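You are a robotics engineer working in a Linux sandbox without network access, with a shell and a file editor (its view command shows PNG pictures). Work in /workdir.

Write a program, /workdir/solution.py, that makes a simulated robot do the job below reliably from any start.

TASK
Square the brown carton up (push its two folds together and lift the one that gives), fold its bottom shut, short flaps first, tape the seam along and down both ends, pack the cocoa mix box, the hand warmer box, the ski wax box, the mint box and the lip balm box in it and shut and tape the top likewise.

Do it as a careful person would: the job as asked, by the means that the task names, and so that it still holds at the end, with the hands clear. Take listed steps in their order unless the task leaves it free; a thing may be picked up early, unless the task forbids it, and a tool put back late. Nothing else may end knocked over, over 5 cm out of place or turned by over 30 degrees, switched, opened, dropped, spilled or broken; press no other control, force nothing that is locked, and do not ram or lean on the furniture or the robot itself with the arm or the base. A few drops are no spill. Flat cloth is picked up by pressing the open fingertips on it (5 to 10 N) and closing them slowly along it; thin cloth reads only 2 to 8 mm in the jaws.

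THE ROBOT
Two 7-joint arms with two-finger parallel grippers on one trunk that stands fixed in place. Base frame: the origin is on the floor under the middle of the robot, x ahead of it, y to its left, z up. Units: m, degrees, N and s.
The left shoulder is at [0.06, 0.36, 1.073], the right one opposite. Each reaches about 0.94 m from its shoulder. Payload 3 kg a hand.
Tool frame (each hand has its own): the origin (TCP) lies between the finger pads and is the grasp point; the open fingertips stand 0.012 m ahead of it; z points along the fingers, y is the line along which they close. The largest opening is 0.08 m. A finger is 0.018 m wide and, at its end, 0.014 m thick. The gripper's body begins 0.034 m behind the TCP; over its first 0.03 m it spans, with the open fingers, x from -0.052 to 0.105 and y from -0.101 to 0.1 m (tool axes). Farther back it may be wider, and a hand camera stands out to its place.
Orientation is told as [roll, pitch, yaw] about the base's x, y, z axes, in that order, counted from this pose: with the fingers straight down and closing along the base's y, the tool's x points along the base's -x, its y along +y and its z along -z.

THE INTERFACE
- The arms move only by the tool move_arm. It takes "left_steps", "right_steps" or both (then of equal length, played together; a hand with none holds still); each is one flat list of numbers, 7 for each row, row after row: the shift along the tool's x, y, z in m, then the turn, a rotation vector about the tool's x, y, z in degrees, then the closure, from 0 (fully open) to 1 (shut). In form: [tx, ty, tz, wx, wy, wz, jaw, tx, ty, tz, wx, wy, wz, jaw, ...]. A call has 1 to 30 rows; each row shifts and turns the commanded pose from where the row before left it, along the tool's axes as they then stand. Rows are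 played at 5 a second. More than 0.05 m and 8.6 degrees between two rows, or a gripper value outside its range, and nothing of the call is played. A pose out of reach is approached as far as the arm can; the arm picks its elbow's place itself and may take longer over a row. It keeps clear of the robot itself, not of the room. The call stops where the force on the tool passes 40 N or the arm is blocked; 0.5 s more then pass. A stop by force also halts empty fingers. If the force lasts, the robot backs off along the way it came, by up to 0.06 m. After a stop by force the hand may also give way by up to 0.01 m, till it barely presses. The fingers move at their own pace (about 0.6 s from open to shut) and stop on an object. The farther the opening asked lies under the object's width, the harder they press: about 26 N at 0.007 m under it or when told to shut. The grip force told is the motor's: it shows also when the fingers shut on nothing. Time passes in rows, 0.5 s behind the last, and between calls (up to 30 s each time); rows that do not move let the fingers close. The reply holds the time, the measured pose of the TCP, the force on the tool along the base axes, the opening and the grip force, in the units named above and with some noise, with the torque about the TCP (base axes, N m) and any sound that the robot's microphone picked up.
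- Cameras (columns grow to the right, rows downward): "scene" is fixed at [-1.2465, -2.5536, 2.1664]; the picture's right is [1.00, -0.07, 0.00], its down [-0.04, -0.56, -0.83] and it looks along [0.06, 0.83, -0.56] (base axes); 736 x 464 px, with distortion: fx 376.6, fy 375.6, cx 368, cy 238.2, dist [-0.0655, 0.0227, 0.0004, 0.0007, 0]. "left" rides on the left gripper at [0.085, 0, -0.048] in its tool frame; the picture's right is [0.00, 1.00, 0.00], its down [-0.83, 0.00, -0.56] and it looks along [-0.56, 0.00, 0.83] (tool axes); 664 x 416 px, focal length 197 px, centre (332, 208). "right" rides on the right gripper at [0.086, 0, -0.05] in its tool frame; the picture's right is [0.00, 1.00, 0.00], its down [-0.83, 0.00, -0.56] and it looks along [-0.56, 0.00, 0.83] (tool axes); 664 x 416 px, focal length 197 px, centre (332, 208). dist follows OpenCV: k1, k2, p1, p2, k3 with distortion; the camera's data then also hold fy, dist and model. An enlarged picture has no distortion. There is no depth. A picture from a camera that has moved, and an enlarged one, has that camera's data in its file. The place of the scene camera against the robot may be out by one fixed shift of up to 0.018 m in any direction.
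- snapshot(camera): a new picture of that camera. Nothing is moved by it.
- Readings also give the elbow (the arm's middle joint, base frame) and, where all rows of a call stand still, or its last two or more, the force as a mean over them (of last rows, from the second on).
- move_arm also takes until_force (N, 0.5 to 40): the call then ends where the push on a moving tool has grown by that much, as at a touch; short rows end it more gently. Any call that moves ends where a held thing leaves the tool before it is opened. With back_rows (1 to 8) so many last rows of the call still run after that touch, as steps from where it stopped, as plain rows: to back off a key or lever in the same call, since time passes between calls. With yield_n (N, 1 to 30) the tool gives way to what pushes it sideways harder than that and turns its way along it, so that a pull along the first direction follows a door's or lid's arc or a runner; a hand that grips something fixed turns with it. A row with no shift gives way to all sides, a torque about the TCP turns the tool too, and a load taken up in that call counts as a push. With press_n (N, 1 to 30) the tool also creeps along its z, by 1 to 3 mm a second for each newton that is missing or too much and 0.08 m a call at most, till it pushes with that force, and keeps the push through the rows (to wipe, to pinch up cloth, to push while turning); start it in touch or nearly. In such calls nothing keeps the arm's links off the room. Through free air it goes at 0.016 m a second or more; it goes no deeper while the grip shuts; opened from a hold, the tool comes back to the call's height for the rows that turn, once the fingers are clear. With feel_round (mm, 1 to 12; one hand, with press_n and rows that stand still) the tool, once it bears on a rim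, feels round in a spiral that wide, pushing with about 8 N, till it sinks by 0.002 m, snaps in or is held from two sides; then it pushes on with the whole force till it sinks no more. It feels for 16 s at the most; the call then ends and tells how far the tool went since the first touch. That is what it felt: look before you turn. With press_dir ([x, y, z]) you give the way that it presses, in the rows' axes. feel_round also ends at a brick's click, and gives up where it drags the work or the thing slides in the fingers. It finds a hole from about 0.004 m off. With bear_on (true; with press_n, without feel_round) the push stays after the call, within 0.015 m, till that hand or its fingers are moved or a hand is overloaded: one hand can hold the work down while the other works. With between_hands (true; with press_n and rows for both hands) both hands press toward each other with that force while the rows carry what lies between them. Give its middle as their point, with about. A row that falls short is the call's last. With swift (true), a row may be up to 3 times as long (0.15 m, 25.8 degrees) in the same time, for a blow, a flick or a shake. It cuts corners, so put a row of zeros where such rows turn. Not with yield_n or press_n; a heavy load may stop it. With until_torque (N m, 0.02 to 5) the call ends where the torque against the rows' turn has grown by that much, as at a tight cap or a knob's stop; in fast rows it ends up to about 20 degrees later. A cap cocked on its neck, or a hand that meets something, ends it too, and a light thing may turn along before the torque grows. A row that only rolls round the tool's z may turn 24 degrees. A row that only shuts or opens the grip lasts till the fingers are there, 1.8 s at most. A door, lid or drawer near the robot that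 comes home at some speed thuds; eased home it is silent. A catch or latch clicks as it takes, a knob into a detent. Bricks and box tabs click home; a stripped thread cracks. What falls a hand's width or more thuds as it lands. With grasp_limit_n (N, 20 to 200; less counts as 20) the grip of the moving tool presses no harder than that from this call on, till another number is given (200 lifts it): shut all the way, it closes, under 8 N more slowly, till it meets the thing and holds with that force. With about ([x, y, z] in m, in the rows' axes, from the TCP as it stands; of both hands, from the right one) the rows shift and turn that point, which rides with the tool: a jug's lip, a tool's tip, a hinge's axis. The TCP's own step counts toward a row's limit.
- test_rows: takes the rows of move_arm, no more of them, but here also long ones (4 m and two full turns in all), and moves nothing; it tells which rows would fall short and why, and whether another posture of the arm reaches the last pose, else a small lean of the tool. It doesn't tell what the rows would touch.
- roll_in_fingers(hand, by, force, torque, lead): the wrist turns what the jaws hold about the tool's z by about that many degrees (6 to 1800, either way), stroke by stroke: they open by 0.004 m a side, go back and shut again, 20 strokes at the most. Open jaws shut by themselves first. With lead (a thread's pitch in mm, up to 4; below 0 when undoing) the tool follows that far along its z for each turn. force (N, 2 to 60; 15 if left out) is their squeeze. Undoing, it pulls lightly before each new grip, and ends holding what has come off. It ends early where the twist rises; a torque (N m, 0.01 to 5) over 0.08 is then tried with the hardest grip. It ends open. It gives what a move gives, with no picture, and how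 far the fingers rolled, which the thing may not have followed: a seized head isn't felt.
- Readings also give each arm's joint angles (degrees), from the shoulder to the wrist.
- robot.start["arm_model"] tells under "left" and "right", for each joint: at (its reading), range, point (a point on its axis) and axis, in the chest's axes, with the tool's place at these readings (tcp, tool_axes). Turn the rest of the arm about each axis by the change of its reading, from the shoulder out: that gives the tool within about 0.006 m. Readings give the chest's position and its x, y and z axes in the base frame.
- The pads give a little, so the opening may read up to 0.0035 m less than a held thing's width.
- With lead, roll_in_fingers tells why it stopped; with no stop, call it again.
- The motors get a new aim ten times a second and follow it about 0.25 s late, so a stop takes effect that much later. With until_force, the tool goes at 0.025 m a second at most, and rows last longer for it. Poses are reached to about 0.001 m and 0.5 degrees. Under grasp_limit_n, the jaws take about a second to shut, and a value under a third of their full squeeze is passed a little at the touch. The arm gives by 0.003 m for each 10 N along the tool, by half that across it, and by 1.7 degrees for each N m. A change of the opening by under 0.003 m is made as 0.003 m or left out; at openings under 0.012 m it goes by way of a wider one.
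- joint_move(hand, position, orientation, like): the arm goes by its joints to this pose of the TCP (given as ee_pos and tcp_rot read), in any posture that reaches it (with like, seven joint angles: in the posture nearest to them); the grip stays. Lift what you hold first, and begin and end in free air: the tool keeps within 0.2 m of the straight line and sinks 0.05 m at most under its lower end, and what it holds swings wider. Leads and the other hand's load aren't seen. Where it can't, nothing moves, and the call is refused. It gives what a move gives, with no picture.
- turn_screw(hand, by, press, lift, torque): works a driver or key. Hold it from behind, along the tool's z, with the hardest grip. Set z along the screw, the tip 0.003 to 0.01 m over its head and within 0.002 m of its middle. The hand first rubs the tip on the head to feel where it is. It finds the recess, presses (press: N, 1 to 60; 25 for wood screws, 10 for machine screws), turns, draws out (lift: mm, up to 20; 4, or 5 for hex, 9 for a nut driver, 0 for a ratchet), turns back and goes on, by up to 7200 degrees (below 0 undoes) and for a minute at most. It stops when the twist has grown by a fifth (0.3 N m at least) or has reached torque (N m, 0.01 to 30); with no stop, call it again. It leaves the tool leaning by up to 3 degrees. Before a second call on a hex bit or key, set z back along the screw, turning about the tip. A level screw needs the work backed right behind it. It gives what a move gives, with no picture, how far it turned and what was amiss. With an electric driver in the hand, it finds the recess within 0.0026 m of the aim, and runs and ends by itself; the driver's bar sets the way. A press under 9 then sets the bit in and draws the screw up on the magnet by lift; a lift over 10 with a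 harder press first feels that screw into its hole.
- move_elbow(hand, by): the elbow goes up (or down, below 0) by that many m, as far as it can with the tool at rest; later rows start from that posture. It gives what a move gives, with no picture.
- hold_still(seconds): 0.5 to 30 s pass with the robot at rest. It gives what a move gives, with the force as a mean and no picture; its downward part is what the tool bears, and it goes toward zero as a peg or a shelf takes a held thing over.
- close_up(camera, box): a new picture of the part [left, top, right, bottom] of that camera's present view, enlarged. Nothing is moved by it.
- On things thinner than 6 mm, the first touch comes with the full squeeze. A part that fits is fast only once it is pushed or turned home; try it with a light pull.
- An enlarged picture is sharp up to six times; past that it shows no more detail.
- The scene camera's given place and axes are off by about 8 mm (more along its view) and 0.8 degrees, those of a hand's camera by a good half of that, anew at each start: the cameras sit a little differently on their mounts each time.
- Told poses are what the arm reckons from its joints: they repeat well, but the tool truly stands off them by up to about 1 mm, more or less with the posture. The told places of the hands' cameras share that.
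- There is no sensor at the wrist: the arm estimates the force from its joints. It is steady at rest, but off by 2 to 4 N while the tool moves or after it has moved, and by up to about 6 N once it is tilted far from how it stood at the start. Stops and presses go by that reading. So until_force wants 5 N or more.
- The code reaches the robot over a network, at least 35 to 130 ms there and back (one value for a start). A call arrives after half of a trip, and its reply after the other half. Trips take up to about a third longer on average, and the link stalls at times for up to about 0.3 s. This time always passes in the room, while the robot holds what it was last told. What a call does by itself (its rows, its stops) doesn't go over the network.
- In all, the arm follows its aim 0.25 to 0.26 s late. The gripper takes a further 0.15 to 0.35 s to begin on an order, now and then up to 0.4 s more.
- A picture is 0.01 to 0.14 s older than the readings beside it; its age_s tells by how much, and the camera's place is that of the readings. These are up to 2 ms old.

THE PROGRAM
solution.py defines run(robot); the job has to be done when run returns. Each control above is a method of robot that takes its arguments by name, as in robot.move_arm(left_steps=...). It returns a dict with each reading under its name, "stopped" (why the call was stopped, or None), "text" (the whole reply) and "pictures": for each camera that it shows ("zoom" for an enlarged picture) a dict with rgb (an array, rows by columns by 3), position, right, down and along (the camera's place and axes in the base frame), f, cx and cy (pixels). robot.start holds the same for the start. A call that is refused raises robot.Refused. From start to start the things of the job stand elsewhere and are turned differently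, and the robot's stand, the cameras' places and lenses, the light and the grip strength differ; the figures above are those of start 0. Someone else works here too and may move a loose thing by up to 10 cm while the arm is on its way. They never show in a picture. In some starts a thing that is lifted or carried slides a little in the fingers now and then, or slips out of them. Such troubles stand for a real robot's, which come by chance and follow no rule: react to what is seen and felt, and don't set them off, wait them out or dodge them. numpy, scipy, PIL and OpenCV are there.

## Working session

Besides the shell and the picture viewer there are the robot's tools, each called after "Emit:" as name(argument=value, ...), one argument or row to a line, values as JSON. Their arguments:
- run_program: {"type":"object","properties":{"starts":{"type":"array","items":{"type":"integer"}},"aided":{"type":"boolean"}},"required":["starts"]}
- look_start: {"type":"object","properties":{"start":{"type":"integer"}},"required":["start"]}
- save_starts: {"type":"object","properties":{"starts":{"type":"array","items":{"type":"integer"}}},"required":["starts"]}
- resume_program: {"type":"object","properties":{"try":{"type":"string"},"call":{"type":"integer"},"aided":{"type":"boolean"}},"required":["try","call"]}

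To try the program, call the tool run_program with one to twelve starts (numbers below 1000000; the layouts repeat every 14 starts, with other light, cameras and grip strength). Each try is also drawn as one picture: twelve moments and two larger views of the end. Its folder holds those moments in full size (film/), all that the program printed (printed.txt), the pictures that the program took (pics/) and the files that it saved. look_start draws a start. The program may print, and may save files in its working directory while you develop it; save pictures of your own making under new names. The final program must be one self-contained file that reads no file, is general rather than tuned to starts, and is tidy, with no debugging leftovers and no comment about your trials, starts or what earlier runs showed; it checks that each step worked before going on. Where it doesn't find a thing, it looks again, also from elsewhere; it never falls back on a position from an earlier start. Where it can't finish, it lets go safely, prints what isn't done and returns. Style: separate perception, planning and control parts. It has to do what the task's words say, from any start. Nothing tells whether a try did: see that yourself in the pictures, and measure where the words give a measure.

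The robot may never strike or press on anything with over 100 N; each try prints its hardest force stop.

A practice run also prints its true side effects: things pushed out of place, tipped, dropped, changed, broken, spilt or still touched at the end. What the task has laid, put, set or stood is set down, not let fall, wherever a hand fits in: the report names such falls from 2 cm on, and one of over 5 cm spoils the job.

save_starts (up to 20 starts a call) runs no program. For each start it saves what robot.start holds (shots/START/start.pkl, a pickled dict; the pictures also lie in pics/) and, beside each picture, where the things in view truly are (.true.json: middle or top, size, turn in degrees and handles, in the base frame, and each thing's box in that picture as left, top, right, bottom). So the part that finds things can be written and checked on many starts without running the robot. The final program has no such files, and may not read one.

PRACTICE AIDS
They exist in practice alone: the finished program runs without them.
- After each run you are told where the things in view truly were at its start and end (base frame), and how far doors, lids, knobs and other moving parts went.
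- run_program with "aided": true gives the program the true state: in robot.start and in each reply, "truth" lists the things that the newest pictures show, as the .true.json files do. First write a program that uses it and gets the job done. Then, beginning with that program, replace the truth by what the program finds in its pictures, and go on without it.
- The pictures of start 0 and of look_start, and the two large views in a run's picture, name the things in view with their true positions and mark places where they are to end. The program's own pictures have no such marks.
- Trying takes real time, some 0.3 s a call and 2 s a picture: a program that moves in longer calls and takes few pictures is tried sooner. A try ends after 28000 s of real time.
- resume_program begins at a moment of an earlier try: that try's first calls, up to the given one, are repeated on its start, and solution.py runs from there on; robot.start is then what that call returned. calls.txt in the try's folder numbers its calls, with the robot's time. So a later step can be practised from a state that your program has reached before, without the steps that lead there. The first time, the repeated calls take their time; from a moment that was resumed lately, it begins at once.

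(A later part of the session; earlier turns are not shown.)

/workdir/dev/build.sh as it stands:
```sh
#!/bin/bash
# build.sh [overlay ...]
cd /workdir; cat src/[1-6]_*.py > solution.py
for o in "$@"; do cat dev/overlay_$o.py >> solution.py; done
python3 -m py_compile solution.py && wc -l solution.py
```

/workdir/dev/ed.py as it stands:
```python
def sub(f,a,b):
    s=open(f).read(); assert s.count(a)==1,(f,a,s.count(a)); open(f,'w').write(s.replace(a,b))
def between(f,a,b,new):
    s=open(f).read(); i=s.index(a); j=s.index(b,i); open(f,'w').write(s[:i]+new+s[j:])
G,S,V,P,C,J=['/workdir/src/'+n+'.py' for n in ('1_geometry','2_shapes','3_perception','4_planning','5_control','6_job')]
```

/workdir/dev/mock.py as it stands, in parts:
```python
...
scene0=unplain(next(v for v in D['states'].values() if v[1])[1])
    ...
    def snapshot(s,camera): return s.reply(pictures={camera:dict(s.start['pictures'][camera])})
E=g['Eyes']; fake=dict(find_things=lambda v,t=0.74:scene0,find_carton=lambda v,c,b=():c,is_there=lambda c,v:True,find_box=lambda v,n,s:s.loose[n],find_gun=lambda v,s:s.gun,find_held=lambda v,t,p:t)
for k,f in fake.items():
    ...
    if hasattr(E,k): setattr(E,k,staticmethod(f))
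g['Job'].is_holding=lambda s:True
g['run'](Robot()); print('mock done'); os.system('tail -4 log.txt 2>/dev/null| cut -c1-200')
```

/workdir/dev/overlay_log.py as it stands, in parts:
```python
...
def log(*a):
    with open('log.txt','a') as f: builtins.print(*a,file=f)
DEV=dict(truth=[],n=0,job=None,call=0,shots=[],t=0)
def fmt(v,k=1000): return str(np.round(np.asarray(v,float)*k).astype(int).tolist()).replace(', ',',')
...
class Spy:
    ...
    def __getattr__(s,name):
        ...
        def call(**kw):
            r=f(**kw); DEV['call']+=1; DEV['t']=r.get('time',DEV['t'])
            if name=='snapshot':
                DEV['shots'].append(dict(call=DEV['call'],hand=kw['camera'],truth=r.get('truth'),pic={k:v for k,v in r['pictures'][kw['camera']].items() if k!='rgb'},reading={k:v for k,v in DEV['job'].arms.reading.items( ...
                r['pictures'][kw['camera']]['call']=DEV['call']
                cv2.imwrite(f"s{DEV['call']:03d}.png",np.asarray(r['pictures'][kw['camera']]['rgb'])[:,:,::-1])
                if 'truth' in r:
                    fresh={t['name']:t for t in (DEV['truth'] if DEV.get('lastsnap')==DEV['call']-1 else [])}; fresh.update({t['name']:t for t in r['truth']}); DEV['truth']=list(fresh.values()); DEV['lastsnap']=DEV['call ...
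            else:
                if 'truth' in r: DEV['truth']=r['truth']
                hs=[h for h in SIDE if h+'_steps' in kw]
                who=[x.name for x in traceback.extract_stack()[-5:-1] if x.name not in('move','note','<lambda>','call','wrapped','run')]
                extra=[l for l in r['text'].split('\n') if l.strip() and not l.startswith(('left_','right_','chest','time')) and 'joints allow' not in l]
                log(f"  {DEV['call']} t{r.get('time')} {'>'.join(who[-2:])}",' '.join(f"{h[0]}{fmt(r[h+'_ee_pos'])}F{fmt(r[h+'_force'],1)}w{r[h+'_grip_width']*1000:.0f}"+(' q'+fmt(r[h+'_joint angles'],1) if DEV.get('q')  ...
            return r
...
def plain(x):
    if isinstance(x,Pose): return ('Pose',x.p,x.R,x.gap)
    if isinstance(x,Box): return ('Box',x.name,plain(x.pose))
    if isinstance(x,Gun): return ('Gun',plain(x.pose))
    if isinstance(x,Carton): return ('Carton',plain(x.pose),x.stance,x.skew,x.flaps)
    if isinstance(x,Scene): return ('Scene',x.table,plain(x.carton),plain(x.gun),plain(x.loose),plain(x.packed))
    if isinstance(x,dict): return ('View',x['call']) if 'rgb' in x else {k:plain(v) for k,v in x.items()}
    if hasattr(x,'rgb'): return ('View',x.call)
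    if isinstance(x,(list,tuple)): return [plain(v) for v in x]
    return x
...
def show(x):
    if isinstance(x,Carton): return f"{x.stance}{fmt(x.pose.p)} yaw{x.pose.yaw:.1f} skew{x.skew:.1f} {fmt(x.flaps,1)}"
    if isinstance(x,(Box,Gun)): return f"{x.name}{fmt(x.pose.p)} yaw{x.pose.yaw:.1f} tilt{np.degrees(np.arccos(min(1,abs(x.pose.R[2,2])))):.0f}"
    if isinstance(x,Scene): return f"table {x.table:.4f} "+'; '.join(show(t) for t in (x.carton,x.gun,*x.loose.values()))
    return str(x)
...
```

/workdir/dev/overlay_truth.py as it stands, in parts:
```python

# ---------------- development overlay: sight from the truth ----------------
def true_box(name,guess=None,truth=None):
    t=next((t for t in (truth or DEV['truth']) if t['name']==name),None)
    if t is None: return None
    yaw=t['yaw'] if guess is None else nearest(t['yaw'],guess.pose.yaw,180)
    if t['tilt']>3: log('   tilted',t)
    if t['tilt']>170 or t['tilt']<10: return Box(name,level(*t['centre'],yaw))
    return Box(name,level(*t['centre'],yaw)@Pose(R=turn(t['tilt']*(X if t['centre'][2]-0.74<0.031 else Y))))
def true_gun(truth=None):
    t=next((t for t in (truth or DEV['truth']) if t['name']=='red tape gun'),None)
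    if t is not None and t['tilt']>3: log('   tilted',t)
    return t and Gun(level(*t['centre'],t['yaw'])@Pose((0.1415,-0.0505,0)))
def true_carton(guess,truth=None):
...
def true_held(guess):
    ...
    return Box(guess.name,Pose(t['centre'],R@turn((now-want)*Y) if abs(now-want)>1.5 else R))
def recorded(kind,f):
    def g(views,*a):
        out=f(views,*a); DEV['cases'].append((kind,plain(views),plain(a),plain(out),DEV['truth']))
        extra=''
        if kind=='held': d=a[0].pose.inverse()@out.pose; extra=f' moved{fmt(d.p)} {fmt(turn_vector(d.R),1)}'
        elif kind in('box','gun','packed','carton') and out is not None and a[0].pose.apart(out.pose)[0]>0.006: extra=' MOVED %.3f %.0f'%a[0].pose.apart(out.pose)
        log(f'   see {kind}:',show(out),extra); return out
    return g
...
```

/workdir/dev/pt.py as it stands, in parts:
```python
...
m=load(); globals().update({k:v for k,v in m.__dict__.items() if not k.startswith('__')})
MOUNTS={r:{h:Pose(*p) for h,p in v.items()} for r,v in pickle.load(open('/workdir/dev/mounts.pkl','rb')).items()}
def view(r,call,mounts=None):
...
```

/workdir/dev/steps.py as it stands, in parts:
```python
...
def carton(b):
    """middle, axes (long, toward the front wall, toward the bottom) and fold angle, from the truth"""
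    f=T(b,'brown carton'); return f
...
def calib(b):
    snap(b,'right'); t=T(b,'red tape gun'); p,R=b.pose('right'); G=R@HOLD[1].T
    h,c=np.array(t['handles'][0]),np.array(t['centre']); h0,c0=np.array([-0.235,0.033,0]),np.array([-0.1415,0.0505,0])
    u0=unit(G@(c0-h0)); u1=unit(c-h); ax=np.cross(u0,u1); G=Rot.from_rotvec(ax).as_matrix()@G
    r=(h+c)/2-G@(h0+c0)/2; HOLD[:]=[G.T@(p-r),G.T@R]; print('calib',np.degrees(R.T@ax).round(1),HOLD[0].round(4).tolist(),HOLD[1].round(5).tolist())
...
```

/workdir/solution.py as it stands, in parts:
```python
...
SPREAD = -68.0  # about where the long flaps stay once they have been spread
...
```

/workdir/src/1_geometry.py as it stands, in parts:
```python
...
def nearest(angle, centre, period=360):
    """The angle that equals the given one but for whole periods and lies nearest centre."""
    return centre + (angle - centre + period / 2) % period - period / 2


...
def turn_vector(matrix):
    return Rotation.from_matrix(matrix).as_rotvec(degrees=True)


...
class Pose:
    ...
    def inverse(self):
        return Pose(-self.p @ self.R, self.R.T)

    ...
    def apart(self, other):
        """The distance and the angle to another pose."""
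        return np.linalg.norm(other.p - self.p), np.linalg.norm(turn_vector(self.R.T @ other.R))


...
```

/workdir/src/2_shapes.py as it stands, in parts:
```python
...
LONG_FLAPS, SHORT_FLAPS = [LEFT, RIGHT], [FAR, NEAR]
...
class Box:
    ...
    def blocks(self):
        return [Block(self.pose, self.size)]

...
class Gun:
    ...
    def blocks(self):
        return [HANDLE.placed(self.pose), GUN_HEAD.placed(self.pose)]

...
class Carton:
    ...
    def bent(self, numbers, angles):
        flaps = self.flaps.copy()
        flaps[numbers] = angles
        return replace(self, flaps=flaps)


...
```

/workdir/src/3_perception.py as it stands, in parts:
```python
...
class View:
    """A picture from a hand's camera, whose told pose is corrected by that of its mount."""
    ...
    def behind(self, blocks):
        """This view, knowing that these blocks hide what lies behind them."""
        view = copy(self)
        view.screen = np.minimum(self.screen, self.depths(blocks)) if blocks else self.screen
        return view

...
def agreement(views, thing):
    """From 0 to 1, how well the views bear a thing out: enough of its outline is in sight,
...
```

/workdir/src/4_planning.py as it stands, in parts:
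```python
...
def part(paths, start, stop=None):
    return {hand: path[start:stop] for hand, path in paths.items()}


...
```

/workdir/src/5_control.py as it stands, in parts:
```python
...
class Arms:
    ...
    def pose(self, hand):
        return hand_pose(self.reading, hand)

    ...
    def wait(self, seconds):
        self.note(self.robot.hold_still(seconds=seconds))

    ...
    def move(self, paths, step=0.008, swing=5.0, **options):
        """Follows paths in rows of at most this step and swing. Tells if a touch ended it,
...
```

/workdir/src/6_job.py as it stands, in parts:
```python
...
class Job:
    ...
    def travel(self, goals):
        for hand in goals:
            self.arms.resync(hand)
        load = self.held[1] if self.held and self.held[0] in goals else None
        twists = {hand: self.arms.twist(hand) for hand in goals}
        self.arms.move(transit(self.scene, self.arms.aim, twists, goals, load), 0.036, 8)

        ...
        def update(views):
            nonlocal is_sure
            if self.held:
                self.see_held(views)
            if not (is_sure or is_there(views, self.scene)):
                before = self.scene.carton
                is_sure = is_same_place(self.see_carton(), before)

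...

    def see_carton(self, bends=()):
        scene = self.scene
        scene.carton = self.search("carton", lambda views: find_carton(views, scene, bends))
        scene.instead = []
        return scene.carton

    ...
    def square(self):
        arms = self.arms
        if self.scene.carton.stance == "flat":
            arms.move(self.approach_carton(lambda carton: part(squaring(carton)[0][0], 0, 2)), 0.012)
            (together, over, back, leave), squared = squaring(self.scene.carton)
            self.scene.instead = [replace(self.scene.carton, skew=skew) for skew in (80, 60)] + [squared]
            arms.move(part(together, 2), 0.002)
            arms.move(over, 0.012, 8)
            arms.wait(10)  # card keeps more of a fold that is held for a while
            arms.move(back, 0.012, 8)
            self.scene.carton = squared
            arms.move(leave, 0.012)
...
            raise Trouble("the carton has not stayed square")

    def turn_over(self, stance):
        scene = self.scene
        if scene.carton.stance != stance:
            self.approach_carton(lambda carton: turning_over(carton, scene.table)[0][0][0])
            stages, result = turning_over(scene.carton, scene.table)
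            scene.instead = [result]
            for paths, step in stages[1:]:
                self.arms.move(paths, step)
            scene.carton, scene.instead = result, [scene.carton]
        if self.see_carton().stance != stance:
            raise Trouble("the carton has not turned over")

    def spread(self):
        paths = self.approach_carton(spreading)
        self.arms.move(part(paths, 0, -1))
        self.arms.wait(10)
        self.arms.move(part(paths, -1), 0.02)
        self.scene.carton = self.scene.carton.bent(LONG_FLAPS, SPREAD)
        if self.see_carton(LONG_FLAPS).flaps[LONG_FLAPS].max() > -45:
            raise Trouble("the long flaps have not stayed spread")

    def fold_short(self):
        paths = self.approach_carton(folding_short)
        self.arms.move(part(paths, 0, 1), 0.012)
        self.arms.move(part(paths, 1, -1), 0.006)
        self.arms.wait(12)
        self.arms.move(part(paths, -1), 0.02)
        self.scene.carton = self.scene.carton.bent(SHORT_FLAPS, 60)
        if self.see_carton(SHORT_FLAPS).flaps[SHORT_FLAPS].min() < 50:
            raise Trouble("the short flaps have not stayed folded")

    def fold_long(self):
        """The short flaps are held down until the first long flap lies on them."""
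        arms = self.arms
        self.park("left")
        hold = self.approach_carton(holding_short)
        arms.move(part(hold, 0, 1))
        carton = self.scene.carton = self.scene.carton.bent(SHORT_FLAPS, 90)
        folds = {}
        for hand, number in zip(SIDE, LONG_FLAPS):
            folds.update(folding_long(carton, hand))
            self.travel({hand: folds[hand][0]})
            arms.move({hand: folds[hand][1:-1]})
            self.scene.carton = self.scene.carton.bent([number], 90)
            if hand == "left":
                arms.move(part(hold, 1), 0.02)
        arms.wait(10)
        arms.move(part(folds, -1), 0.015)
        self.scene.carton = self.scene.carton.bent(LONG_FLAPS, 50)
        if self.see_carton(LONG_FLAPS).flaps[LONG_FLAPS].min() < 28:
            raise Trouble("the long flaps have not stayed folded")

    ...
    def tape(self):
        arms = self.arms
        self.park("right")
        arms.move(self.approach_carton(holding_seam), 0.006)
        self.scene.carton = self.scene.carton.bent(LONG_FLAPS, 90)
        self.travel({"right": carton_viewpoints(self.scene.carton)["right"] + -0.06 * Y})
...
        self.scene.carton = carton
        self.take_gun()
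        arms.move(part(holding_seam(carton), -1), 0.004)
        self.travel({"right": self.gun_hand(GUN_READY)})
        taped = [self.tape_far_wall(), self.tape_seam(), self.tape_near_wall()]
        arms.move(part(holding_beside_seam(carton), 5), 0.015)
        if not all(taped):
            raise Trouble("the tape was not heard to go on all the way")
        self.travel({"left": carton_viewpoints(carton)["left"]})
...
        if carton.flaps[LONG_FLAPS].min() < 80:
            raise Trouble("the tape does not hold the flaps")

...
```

```bash
cd /workdir/dev && python3 - <<'E'
from ed import *
sub(J,'''    def see_carton(self, bends=()):''','''    def expect(self, carton):
        """What the carton is about to become. Until it is seen again, it may also be as it was."""
        self.scene.instead.append(self.scene.carton)
        self.scene.carton = carton

    def see_carton(self, bends=()):''')
sub(J,'''            self.scene.instead = [replace(self.scene.carton, skew=skew) for skew in (80, 60)] + [squared]
''','''            self.expect(replace(self.scene.carton, skew=70))
            self.expect(squared)
''')
sub(J,'''            self.scene.carton = squared
''','')
sub(J,'''            scene.instead = [result]
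''','''            self.expect(result)
''')
sub(J,'''            scene.carton, scene.instead = result, [scene.carton]
''','')
sub(J,'''        self.arms.move(part(paths, 0, -1))
        self.arms.wait(10)
        self.arms.move(part(paths, -1), 0.02)
        self.scene.carton = self.scene.carton.bent(LONG_FLAPS, SPREAD)
''','''        self.expect(self.scene.carton.bent(LONG_FLAPS, SPREAD))
        self.arms.move(part(paths, 0, -1))
        self.arms.wait(10)
        self.arms.move(part(paths, -1), 0.02)
''')
sub(J,'''        self.arms.move(part(paths, 0, 1), 0.012)
        self.arms.move(part(paths, 1, -1), 0.006)
        self.arms.wait(12)
        self.arms.move(part(paths, -1), 0.02)
        self.scene.carton = self.scene.carton.bent(SHORT_FLAPS, 60)
''','''        self.expect(self.scene.carton.bent(SHORT_FLAPS, 60))
        self.arms.move(part(paths, 0, 1), 0.012)
        self.arms.move(part(paths, 1, -1), 0.006)
        self.arms.wait(12)
        self.arms.move(part(paths, -1), 0.02)
''')
sub(J,'''        carton = self.scene.carton = self.scene.carton.bent(SHORT_FLAPS, 90)
        folds = {}''','''        carton, folds = self.scene.carton, {}''')
sub(J,'''            self.scene.carton = self.scene.carton.bent([number], 90)
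''','''            self.expect(self.scene.carton.bent([number], 45))
''')
sub(J,'''        self.scene.carton = self.scene.carton.bent(LONG_FLAPS, 50)
''','')
sub(J,'''        self.scene.carton = self.scene.carton.bent(LONG_FLAPS, 90)
        self.travel({"right": carton_viewpoints''','''        self.expect(self.scene.carton.bent(LONG_FLAPS + SHORT_FLAPS, 90))
        self.travel({"right": carton_viewpoints''')
E
grep -n "def tape(self)" -A24 ../src/6_job.py | head -30
python3 - <<'E'
s=open('/workdir/dev/overlay_truth.py').read()
head=s[:s.index('def recorded')].replace('sight from the truth','checks of what is seen')
open('/workdir/dev/overlay_check.py','w').write(head+'''
_View_init=View.__init__
def _vi(s,hand,picture,reading,mount): _View_init(s,hand,picture,reading,mount); s.call=picture.get('call')
View.__init__=_vi
def true_of(kind,out,a):
    if not DEV['truth']: return None
    try:
        if kind=='carton': return true_carton(out or a[0].carton)
        if kind=='box': return true_box(a[0],out)
        if kind=='gun': return true_gun()
        if kind=='held': return true_held(out or a[0])
    except Exception as e: log('   truth failed',repr(e))
def recorded(kind,f):
    def g(views,*a):
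        args=plain(a); t0=time.process_time(); out=f(views,*a); dt=time.process_time()-t0; extra=''
        thing=out if isinstance(out,(Box,Gun,Carton)) else None; true=true_of(kind,thing,a)
        DEV['cases'].append((kind,[v.call for v in views],args,plain(out),plain(true),{v.hand:plain(v.mount) for v in views}))
        if thing:
            S=DEV['job'].scene; extra=f' ag{agreement([v.behind(S.blocks(without=[thing.name])) for v in views],thing):.2f}'
            old=a[0] if kind=='held' else S.carton if kind=='carton' else S.gun if kind=='gun' else S.loose.get(thing.name)
            if kind=='held': d=a[0].pose.inverse()@out.pose; extra+=f' moved{fmt(d.p)}{fmt(turn_vector(d.R),1)}'
            elif old and old.pose.apart(thing.pose)[0]>0.008: extra+=' MOVED %.3f %.0f'%old.pose.apart(thing.pose)
            if true:
                d=thing.pose.p-true.pose.p; y=nearest(thing.pose.yaw-true.pose.yaw,0,180); fl=np.abs(thing.flaps-true.flaps)[:4].max() if kind=='carton' else 0
                if np.linalg.norm(d)>0.004 or abs(y)>4 or fl>12: extra+=f' OFF{fmt(d)}{y:.0f} fl{fl:.0f}'
        if kind=='calib': log('   mounts',{h[0]:fmt(p.p)+fmt(turn_vector(p.R),10) for h,p in out[1].items()},show(out[0]))
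        else: log(f'   see {kind} {[v.call for v in views][-2:]}:',show(out)+extra,f'{dt:.0f}s'*(dt>3),'NOTFOUND '+str(a[0] if kind=='box' else '') if out is None else '')
        return out
    return g
for _n,_k in dict(find_flat_carton='flat',calibrated='calib',find_carton='carton',is_there='there',find_box='box',find_gun='gun',find_held='held').items(): globals()[_n]=recorded(_k,globals()[_n])
''')
E
python3 - <<'E'
import sys; sys.path.insert(0,'/workdir/dev')
from ed import *
L='/workdir/dev/overlay_log.py'
sub(L,"plain(x.loose),plain(x.packed))","plain(x.loose),plain(x.packed),plain(x.instead))")
sub(L,"    if hasattr(x,'rgb'): return ('View',x.call)\n","")
sub(L,"for t in (x.carton,x.gun,*x.loose.values()))","for t in (x.carton,x.gun,*x.loose.values()) if t)")
sub(L,"                cv2.imwrite(f\"s{DEV['call']:03d}.png\",np.asarray(r['pictures'][kw['camera']]['rgb'])[:,:,::-1])\n","                cv2.imwrite(f\"s{DEV['call']:03d}.png\",np.asarray(r['pictures'][kw['camera']]['rgb'])[:,:,::-1])\n")
sub(L,"reading={k:v for k,v in DEV['job'].arms.reading.items() if k not in('truth','pictures','arm_model','text')}","reading={k:v for k,v in r.items() if k not in('truth','pictures','arm_model','text')}")
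M='/workdir/dev/mock.py'
between(M,"E=g['Eyes']","g['Job'].is_holding",'''def calib(v,s,t=None): return (g['replace'](scene0,loose=dict(scene0.loose)) if t else g['Scene'](0.74,scene0.carton)),{h:g['Pose']() for h in g['SIDE']}
g.update(find_flat_carton=lambda v,t:scene0.carton,calibrated=calib,find_carton=lambda v,s,b=():s.carton,is_there=lambda v,s:True,find_box=lambda v,n,s:s.loose.get(n) or scene0.loose[n],find_gun=lambda v,s:s.gun or scene0.gun,find_held=lambda v,t,p:t)
''')
E
cd /workdir; dev/build.sh log check && python3 dev/mock.py; df -h . | tail -1; du -sh runs
```

```text
363:    def tape(self):
364-        arms = self.arms
365-        self.park("right")
366-        arms.move(self.approach_carton(holding_seam), 0.006)
367-        self.expect(self.scene.carton.bent(LONG_FLAPS + SHORT_FLAPS, 90))
368-        self.travel({"right": carton_viewpoints(self.scene.carton)["right"] + -0.06 * Y})
369-        carton = find_carton(self.eyes.look(*SIDE), self.scene) or self.scene.carton
370-        self.scene.carton = carton
371-        self.take_gun()
372-        arms.move(part(holding_seam(carton), -1), 0.004)
373-        self.travel({"right": self.gun_hand(GUN_READY)})
374-        taped = [self.tape_far_wall(), self.tape_seam(), self.tape_near_wall()]
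375-        arms.move(part(holding_beside_seam(carton), 5), 0.015)
376-        if not all(taped):
377-            raise Trouble("the tape was not heard to go on all the way")
378-        self.travel({"left": carton_viewpoints(carton)["left"]})
379-        carton = find_carton(self.eyes.look("left"), self.scene, LONG_FLAPS) or self.see_carton(LONG_FLAPS)
380-        if carton.flaps[LONG_FLAPS].min() < 80:
381-            raise Trouble("the tape does not hold the flaps")
382-
383-    def gun_hand(self, key):
384-        return gun_at(self.scene.carton, *key) @ self.held[1].pose.inverse()
385-
386-    def guide(self, keys, step):
387-        """Takes the gun through keys. Counts the rips that tape makes as it is laid."""
2103 solution.py
  364 t0.0 park>travel r[560,-400,1080]F[0,0,0]w80  heard: rip, rip, rip, rip
  365 t0.0 unwind>unwind r[560,-400,1080]F[0,0,0]w80 q[0,0,0,120,0,60,0]  heard: rip, rip, rip, rip
  366 t0.0 park>travel l[560,280,1080]F[0,0,0]w80 r[560,-400,1080]F[0,0,0]w80  heard: rip, rip, rip, rip
END call 366 t 0.0 real 25 cpu 26
mock done
/dev/vda        252G  2.8G   79G   4% /
1.1G	runs
```

```bash
cd /workdir && wc -l src/*.py solution.py && cat dev/build.sh && cat dev/last.sh && ls runs | tail -5
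```

```text
   156 src/1_geometry.py
   182 src/2_shapes.py
   396 src/3_perception.py
   574 src/4_planning.py
   107 src/5_control.py
   540 src/6_job.py
  2103 solution.py
  4058 total
#!/bin/bash
# build.sh [overlay ...]
cd /workdir; cat src/[1-6]_*.py > solution.py
for o in "$@"; do cat dev/overlay_$o.py >> solution.py; done
python3 -m py_compile solution.py && wc -l solution.py
#!/bin/bash
# newest run folder
ls -d /workdir/runs/*/ | sort -V | tail -${1:-1} | head -1
057_start1
057_start2
057_start3
057_start9
058_start2
```

```bash
cd /workdir && cat src/6_job.py
```

```text
# ======================================================================================
# The job
# ======================================================================================

TRIES = 4


class Job:
    """The steps of the work. Each looks first, acts, and checks what came of it."""

    def __init__(self, robot):
        self.arms, self.eyes = Arms(robot), Eyes(robot)
        self.scene = None
        self.held = None  # a hand, and the thing that it holds with its pose in the tool frame
        self.held_gap = None
        self.gun_home = None  # where the tape gun was taken from, until it is back
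        self.upset = False  # by a trouble that has not been cleared up yet

    def steps(self):
        def shutting(end):
            return [(f"fold the short {end} flaps", self.fold_short),
                    (f"fold the long {end} flaps", self.fold_long),
                    (f"tape the {end}", self.tape),
                    (f"put the tape gun back from the {end}", self.return_gun)]

        return [("find the things", self.survey),
                ("make room for the carton", self.make_room),
                ("square the carton up", self.square),
                ("stand the carton bottom up", lambda: self.turn_over("standing")),
                ("spread the long bottom flaps", self.spread),
                *shutting("bottom"),
                ("tip the carton on its end", lambda: self.turn_over("lying")),
                ("stand the carton upright", lambda: self.turn_over("standing")),
                ("make room for packing", self.make_room),
                ("spread the long top flaps", self.spread),
                *[(f"pack the {name}", lambda name=name: self.pack(name)) for name in GOODS],
                *shutting("top")]

    # ---- Getting about ----

    def travel(self, goals):
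        for hand in goals:
            self.arms.resync(hand)
        load = self.held[1] if self.held and self.held[0] in goals else None
        twists = {hand: self.arms.twist(hand) for hand in goals}
        self.arms.move(transit(self.scene, self.arms.aim, twists, goals, load), 0.036, 8)

    def park(self, *hands):
        goals = {hand: parked(hand, self.scene.table) for hand in hands}
        if any(self.arms.aim[hand].apart(goal)[0] > 0.01 for hand, goal in goals.items()):
            self.travel(goals)

    def unwind(self):
        holding = self.held[0] if self.held else None
        for hand in SIDE:
            if hand != holding and self.arms.is_wound_up(hand):
                self.park(hand)
                self.arms.unwind(hand)

    def approach(self, plan, update):
        """Brings hands to the start of a plan, and looks from there. Plans anew for as long
        as that shows the work to lie elsewhere. Gives the rest of the paths."""
        paths = plan()
        for _ in range(5):
            self.travel({hand: path[0] for hand, path in paths.items()})
            update(self.eyes.look(*paths))
            paths = plan()
            if all(np.less(self.arms.aim[hand].apart(path[0]), (0.015, 8)).all()
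                   for hand, path in paths.items()):
                self.arms.move(part(paths, 0, 1))
                return part(paths, 1)
        raise Trouble("the work does not stay where it is seen")

    def approach_carton(self, plan):
        """The plan is for the carton as seen last. If it is not there, it is looked for."""
        is_sure = False

        def update(views):
            nonlocal is_sure
            if self.held:
                self.see_held(views)
            if not (is_sure or is_there(views, self.scene)):
                before = self.scene.carton
                is_sure = is_same_place(self.see_carton(), before)

        return self.approach(lambda: plan(self.scene.carton), update)

    # ---- Holding ----

    def take_hold(self, hand, thing, width):
        """With the jaws shut on a thing: checks their gap, and lifts it."""
        self.held, self.held_gap = (hand, thing), width
        if not self.is_holding():
            self.let_go(min(width + 2 * PICK_PLAY, FULL_GAP), 0.06)
            raise Trouble(f"the {thing.name} is not in the fingers")
        self.arms.move({hand: [self.arms.aim[hand] + 0.05 * Z]}, 0.012)

    def is_holding(self):
        self.arms.wait(0.5)
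        return abs(self.arms.pose(self.held[0]).gap - self.held_gap) < 0.006

    def let_go(self, gap, rise):
        hand = self.held[0]
        self.arms.grip(hand, gap)
        self.held = None
        self.arms.move({hand: [self.arms.aim[hand] + rise * Z]}, 0.015)

    # ---- Looking ----

    def survey(self):
        """Finds the things, the table's height and the true places of the hands' cameras."""
        arms = self.arms
        height = max(SHOULDER[2], *(arms.pose(hand).p[2] for hand in SIDE))
        arms.move({hand: [arms.aim[hand] + (height - arms.aim[hand].p[2]) * Z,
                          Pose((0.6, WORK_PLACE[1] + 0.24 * side, SHOULDER[2]), tool(), FULL_GAP)]
                   for hand, side in SIDE.items()}, 0.036, 8)
        self.scene, self.eyes.mounts = Scene(USUAL_TABLE), {hand: Pose() for hand in SIDE}
        views = self.eyes.look(*SIDE)
        carton = self.search("carton", lambda views: find_flat_carton(views, USUAL_TABLE), views)
        self.scene = Scene(carton.pose.p[2], carton)
        for yaw in (-25, 50, 120):
            self.travel({hand: carton.pose @ Pose((0, 0.16 * side, 0.26), tool(-side * yaw, 10), FULL_GAP)
                         for hand, side in SIDE.items()})
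            views += self.eyes.look(*SIDE)
        self.scene, self.eyes.mounts = calibrated(views, self.scene)
        self.see_gun(views)
        for name in GOODS:
            self.see_box(name, views)
        self.scene, self.eyes.mounts = calibrated(views, self.scene, self.feel_table())

    def feel_table(self):
        """The table's height, by a light touch at a free spot near the carton."""
        scene = self.scene
        spots = [Pose((x, y, scene.table + TIP), tool(), 0.0)
                 for x in np.arange(0.58, 0.8, 0.04) for y in np.arange(-0.44, 0.37, 0.04)]
        blocks = scene.blocks()
        spot = max(spots, key=lambda pose: clearance(hand_points(pose), blocks))
        hand = hand_for(spot.p)
        self.travel({hand: spot + 0.05 * Z})
        self.arms.move({hand: [spot + 0.015 * Z]})
        if not self.arms.move({hand: [spot + -0.02 * Z]}, 0.003, until_force=6):
            raise Trouble("the table is not felt where it is seen")
        table = self.arms.pose(hand).p[2] - TIP - 0.0005
        self.arms.move({hand: [spot + 0.05 * Z]}, 0.02)
        return table

    def search(self, name, find, views=()):
        """What a finder makes of these views, or else of views from ever other places."""
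        found = find(views) if views else None
        views = []
        for goals in lookouts(self.scene):
            if found:
                break
            if self.held:
                goals[self.held[0]] = goals[self.held[0]].with_gap(None)
            self.travel(goals)
            views += self.eyes.look(*SIDE)
            found = find(views)
        if not found:
            raise Trouble(f"the {name} is not seen")
        return found

    def expect(self, carton):
        """What the carton is about to become. Until it is seen again, it may also be as it was."""
        self.scene.instead.append(self.scene.carton)
        self.scene.carton = carton

    def see_carton(self, bends=()):
        scene = self.scene
        scene.carton = self.search("carton", lambda views: find_carton(views, scene, bends))
        scene.instead = []
        return scene.carton

    def see_box(self, name, views):
        scene = self.scene
        box = scene.loose[name] = self.search(name, lambda views: find_box(views, name, scene), views)
        inside = Box(name, scene.carton.pose.inverse() @ box.pose)
        if scene.carton.is_open() and is_inside(inside):
            scene.packed[name] = inside
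            del scene.loose[name]

    def see_gun(self, views):
        self.scene.gun = self.search("tape gun", lambda views: find_gun(views, self.scene), views)

    def see_held(self, views):
        """Measures how the held thing sits in the fingers."""
        hand, thing = self.held
        pose = self.arms.pose(hand)
        seen = find_held(views, replace(thing, pose=pose @ thing.pose), pose)
        if seen is None:
            raise Trouble(f"the {thing.name} is not seen in the hand")
        self.held = hand, replace(seen, pose=pose.inverse() @ seen.pose)

    # ---- Boxes on the table ----

    def make_room(self):
        """Moves the boxes that are in the way, or could not be grasped later, to better places."""
        scene = self.scene
        for _ in range(12):
            room = needed_room(scene)
            futures = {name: packing_scene(scene, name) for name in GOODS}

            def is_clear(box, margin=0.012):
                return clearance(room, box.blocks()) > margin

            def is_good(box, margin=0.012):
                return is_clear(box, margin) and grasp_to_pack(
                    futures[box.name], box, usual_grips()[box.name], margin)

            boxes = sorted(scene.loose.values(), key=lambda box: -box.pose.p[0])
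            in_the_way = [box.name for box in boxes if not is_clear(box, 0.005)]
            awkward = [box.name for box in boxes if not is_good(box, 0.005)]
            if not (any(self.shift(name, is_good) for name in awkward)
                    or any(self.shift(name, is_clear) for name in in_the_way)):
                break
        if in_the_way:
            raise Trouble(f"the {in_the_way[0]} is in the way")

    def shift(self, name, is_good):
        """Brings a box one move nearer to lying flat at a good place, if there is a way."""
        scene, box = self.scene, self.scene.loose[name]
        if toppling(scene, box):
            self.topple(name)
        elif grasp_to_move(scene, box, is_good):
            self.take_box(name, lambda box: grasp_to_move(scene, box, is_good))
            self.lay_box_down(is_good)
        elif not any(any_grasps(scene, box)) and dragging(scene, box):
            self.drag(name)
        else:
            return False
        return True

    def approach_box(self, name, plan, first_pose):
        """Brings the nearer hand over a box. Gives that hand, and the plan for the box."""
        plans = []

        def paths():
            box = self.scene.loose[name]
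            plans.append((hand_for(box.pose.p), plan(box)))
            hand, result = plans[-1]
            if result is None:
                raise Trouble(f"the {name} cannot be handled where it lies")
            self.park(*(other for other in SIDE if other != hand))
            return {hand: [first_pose(result) + 0.07 * Z]}

        self.approach(paths, lambda views: self.see_box(name, views))
        return plans[-1]

    def topple(self, name):
        hand, way = self.approach_box(name, lambda box: toppling(self.scene, box), itemgetter(0))
        self.arms.move({hand: way[:1]}, 0.01)
        self.arms.move({hand: way[1:]}, 0.005)
        self.arms.move({hand: [way[-1] + 0.1 * Z]}, 0.02)
        self.see_box(name, self.eyes.look(hand))

    def drag(self, name):
        arms = self.arms
        hand, (start, shift) = self.approach_box(name, lambda box: dragging(self.scene, box),
                                                 itemgetter(0))
        arms.move({hand: [start + 0.004 * Z]}, 0.01)
        down = dict(press_n=8, press_dir=(-Z @ start.R).tolist())
        arms.move({hand: [arms.aim[hand]] * 8 + [arms.aim[hand] + shift]}, 0.007, **down)
        arms.move({hand: [arms.aim[hand] + 0.09 * Z]}, 0.015)
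        self.scene.loose[name] = Box(name, self.scene.loose[name].pose + shift)
        self.see_box(name, self.eyes.look(hand))

    def take_box(self, name, plan):
        arms = self.arms
        hand, (grasp, held) = self.approach_box(name, plan, itemgetter(0))
        arms.move({hand: [grasp]}, 0.01)
        arms.grip(hand, 0.0, grasp_limit_n=20)
        self.scene.loose[name] = Box(name, grasp @ held.pose)
        self.take_hold(hand, held, np.abs(held.pose.R[1]) @ held.size)

    def lay_box_down(self, is_good):
        hand, box = self.held
        old = self.scene.loose[box.name].pose

        def plan():
            release = laying_down(self.scene, hand, self.held[1], old, is_good)
            if release is None:
                raise Trouble(f"there is no room for the {box.name}")
            return release

        self.travel({hand: plan().with_gap(0.0) + 0.04 * Z})
        self.see_held(self.eyes.look(hand))
        release = plan()
        if release.apart(self.arms.aim[hand])[0] > 0.05:
            self.travel({hand: release.with_gap(0.0) + 0.04 * Z})
        self.arms.move({hand: [release.with_gap(0.0) + height * Z for height in (0.04, 0.001)]}, 0.007)
        self.scene.loose[box.name] = Box(box.name, release @ self.held[1].pose)
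        self.let_go(release.gap, 0.08)
        self.see_box(box.name, self.eyes.look(hand))

    # ---- The carton ----

    def square(self):
        arms = self.arms
        if self.scene.carton.stance == "flat":
            arms.move(self.approach_carton(lambda carton: part(squaring(carton)[0][0], 0, 2)), 0.012)
            (together, over, back, leave), squared = squaring(self.scene.carton)
            self.expect(replace(self.scene.carton, skew=70))
            self.expect(squared)
            arms.move(part(together, 2), 0.002)
            arms.move(over, 0.012, 8)
            arms.wait(10)  # card keeps more of a fold that is held for a while
            arms.move(back, 0.012, 8)
            arms.move(leave, 0.012)
        if self.see_carton().stance != "lying" or abs(self.scene.carton.skew) > 25:
            raise Trouble("the carton has not stayed square")

    def turn_over(self, stance):
        scene = self.scene
        if scene.carton.stance != stance:
            self.approach_carton(lambda carton: turning_over(carton, scene.table)[0][0][0])
            stages, result = turning_over(scene.carton, scene.table)
            self.expect(result)
            for paths, step in stages[1:]:
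                self.arms.move(paths, step)
        if self.see_carton().stance != stance:
            raise Trouble("the carton has not turned over")

    def spread(self):
        paths = self.approach_carton(spreading)
        self.expect(self.scene.carton.bent(LONG_FLAPS, SPREAD))
        self.arms.move(part(paths, 0, -1))
        self.arms.wait(10)
        self.arms.move(part(paths, -1), 0.02)
        if self.see_carton(LONG_FLAPS).flaps[LONG_FLAPS].max() > -45:
            raise Trouble("the long flaps have not stayed spread")

    def fold_short(self):
        paths = self.approach_carton(folding_short)
        self.expect(self.scene.carton.bent(SHORT_FLAPS, 60))
        self.arms.move(part(paths, 0, 1), 0.012)
        self.arms.move(part(paths, 1, -1), 0.006)
        self.arms.wait(12)
        self.arms.move(part(paths, -1), 0.02)
        if self.see_carton(SHORT_FLAPS).flaps[SHORT_FLAPS].min() < 50:
            raise Trouble("the short flaps have not stayed folded")

    def fold_long(self):
        """The short flaps are held down until the first long flap lies on them."""
        arms = self.arms
        self.park("left")
        hold = self.approach_carton(holding_short)
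        arms.move(part(hold, 0, 1))
        carton, folds = self.scene.carton, {}
        for hand, number in zip(SIDE, LONG_FLAPS):
            folds.update(folding_long(carton, hand))
            self.travel({hand: folds[hand][0]})
            arms.move({hand: folds[hand][1:-1]})
            self.expect(self.scene.carton.bent([number], 45))
            if hand == "left":
                arms.move(part(hold, 1), 0.02)
        arms.wait(10)
        arms.move(part(folds, -1), 0.015)
        if self.see_carton(LONG_FLAPS).flaps[LONG_FLAPS].min() < 28:
            raise Trouble("the long flaps have not stayed folded")

    # ---- Taping ----

    def tape(self):
        arms = self.arms
        self.park("right")
        arms.move(self.approach_carton(holding_seam), 0.006)
        self.expect(self.scene.carton.bent(LONG_FLAPS + SHORT_FLAPS, 90))
        self.travel({"right": carton_viewpoints(self.scene.carton)["right"] + -0.06 * Y})
        carton = find_carton(self.eyes.look(*SIDE), self.scene) or self.scene.carton
        self.scene.carton = carton
        self.take_gun()
        arms.move(part(holding_seam(carton), -1), 0.004)
        self.travel({"right": self.gun_hand(GUN_READY)})
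        taped = [self.tape_far_wall(), self.tape_seam(), self.tape_near_wall()]
        arms.move(part(holding_beside_seam(carton), 5), 0.015)
        if not all(taped):
            raise Trouble("the tape was not heard to go on all the way")
        self.travel({"left": carton_viewpoints(carton)["left"]})
        carton = find_carton(self.eyes.look("left"), self.scene, LONG_FLAPS) or self.see_carton(LONG_FLAPS)
        if carton.flaps[LONG_FLAPS].min() < 80:
            raise Trouble("the tape does not hold the flaps")

    def gun_hand(self, key):
        return gun_at(self.scene.carton, *key) @ self.held[1].pose.inverse()

    def guide(self, keys, step):
        """Takes the gun through keys. Counts the rips that tape makes as it is laid."""
        heard = len(self.arms.heard)
        self.arms.move({"right": [self.gun_hand(key) for key in keys]}, step, 6)
        return self.arms.heard[heard:].count("rip")

    def press_roller(self, direction, force, most):
        """Feels forward until the tape sticks. Gives how far it went, and the rips."""
        heard = len(self.arms.heard)
        gone = self.arms.press("right", self.scene.carton.pose.R @ direction, force, most, sound="rip")
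        return gone, self.arms.heard[heard:].count("rip")

    def tape_far_wall(self):
        keys = to_far_wall()
        self.guide(keys[:1], 0.03)
        self.see_held(self.eyes.look("left"))  # the handle blinds the right hand's camera
        self.guide(keys, 0.012)
        gone, rips = self.press_roller(-X, 5.5, 0.026)
        for along in keys[-1][0] - gone - (0.001, 0.004, 0.007):
            rips += self.guide([(along, -TAPE_DOWN, FAR_SLOPE), (along, 0.006 - TAPE_DOWN, FAR_SLOPE)],
                               0.003)
            if rips:
                break
        return rips + self.guide([(along - 0.002, -0.004, FAR_SLOPE)], 0.005) >= 2

    def tape_seam(self):
        """Halfway along, the left hand gets out of the gun's way."""
        beside, keys = holding_beside_seam(self.scene.carton), over_far_edge()
        self.guide(keys, 0.005)
        gone, rips = self.press_roller(-Z, 8, 0.016)
        far_half, near_half = along_seam(keys[-1][1] - gone - 0.0005)
        rips += self.guide(far_half, 0.006)
        self.arms.move(part(beside, 0, 1), 0.01)
        self.arms.move(part(beside, 1, 4), 0.03, 8)
        self.arms.move(part(beside, 4, 5), 0.005)
        return rips + self.guide(near_half, 0.007) >= 6

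    def tape_near_wall(self):
        along, height, slope = along_seam(0)[1][-1]
        gone, rips = self.press_roller(X, 7, 0.016)
        along += gone + 0.0015
        rips += self.guide([(along, height, slope), (along + 0.0015, -TAPE_DOWN, slope)], 0.005)
        cut, away = cutting(along)
        self.guide(cut, 0.012)
        self.guide(away, 0.025)
        return rips >= 2

    def take_gun(self):
        arms = self.arms
        paths = self.approach(lambda: taking_gun(self.scene.gun), self.see_gun)
        arms.move(part(paths, 0, 2), 0.012)
        arms.move(part(paths, 2, 3), 0.002)
        arms.move(part(paths, 3), 0.001, until_force=10)
        arms.grip("right", 0.0, grasp_limit_n=200)
        self.gun_home = self.gun_home or self.scene.gun.pose
        sunk = arms.pose("right").p[2] - self.scene.gun.pose.p[2] - GUN_GRIP.p[2]
        self.take_hold("right", Gun((GUN_GRIP + sunk * Z).inverse()), HANDLE.size[1])

    def return_gun(self):
        if self.gun_home is None:
            return
        arms = self.arms
        if self.held is None:
            self.take_gun()
        down = self.gun_home @ self.held[1].pose.inverse()
        self.travel({"right": down + 0.05 * Z})
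        arms.move({"right": [down + 0.015 * Z]})
        arms.move({"right": [down + -0.01 * Z]}, 0.002, until_force=8)
        self.scene.gun = Gun(self.gun_home)
        self.let_go(0.048, 0.08)
        self.see_gun(self.eyes.look("right"))
        if np.greater(self.scene.gun.pose.apart(self.gun_home), (0.025, 12)).any():
            raise Trouble("the tape gun does not lie where it belongs")
        self.gun_home = None

    # ---- Packing ----

    def pack(self, name):
        arms, scene = self.arms, self.scene
        if name in scene.packed:
            return
        slot, grips = slot_and_grips(scene.packed, name)
        for _ in range(4):
            if grasp_to_pack(scene, scene.loose[name], grips):
                break
            self.shift(name, lambda box: grasp_to_pack(scene, box, grips, 0.012))
        self.take_box(name, lambda box: grasp_to_pack(scene, box, grips))
        hand, box = self.held

        def plan(carton):
            release = setting_down(scene.packed, slot, self.held[1])[0]
            if release is None:
                raise Trouble(f"the {name} cannot be lowered into the carton as it is held")
            release = carton.pose @ release.with_gap(0.0)
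            return {hand: [release + 0.14 * Z, release + 0.03 * Z, release]}

        paths = self.approach_carton(plan)
        arms.move(part(paths, 0, 1), 0.012)
        arms.move(part(paths, 1), 0.004)
        scene.loose[name] = Box(name, scene.carton.pose @ slot + box.size[2] / 2 * Z)
        self.let_go(box.size[1] + RELEASE_PLAY, 0.13)
        self.see_box(name, self.eyes.look(hand))
        if name not in scene.packed:
            raise Trouble(f"the {name} does not lie well in the carton")

    # ---- After a trouble ----

    def recover(self):
        """Draws the hands off, puts down what they hold, and finds everything anew."""
        arms, scene = self.arms, self.scene
        scene.missed = arms.missed
        if self.held and not self.is_holding():
            self.held = None
        for hand in ("right", "left"):  # tape that is still on the gun must not lift the carton
            arms.resync(hand)
            rise = scene.table + 0.26 - hand_points(arms.pose(hand))[:, 2].min()
            if rise > 0:
                arms.move({hand: [arms.aim[hand] + 0.02 * Z]}, 0.005)
                arms.move({hand: [arms.aim[hand] + min(rise, 0.2) * Z]}, 0.02)
        if self.held and isinstance(self.held[1], Gun):
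            self.return_gun()
        elif self.held:
            self.lay_box_down(lambda box: True)
        self.see_carton(LONG_FLAPS + SHORT_FLAPS)
        views = self.eyes.look(*SIDE)
        self.see_gun(views)
        for name in list(scene.loose):
            self.see_box(name, views)

    def attempt(self, what, step):
        """Tells if a step was done, in at most a few tries."""
        for _ in range(TRIES):
            try:
                if self.upset:
                    self.recover()
                    self.upset = False
                if step != self.survey:
                    self.unwind()
                step()
                return True
            except Trouble as trouble:
                print(f"Trying to {what}: {trouble}.")
                self.upset = step != self.survey
        return False


def run(robot):
    job = Job(robot)
    steps = job.steps()
    for index, (what, step) in enumerate(steps):
        if not job.attempt(what, step):
            job.attempt("let go", lambda: None)
            print("Not done: " + "; ".join(what for what, _ in steps[index:]) + ".")
            return
    job.attempt("take the hands away", lambda: job.park(*SIDE))
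```

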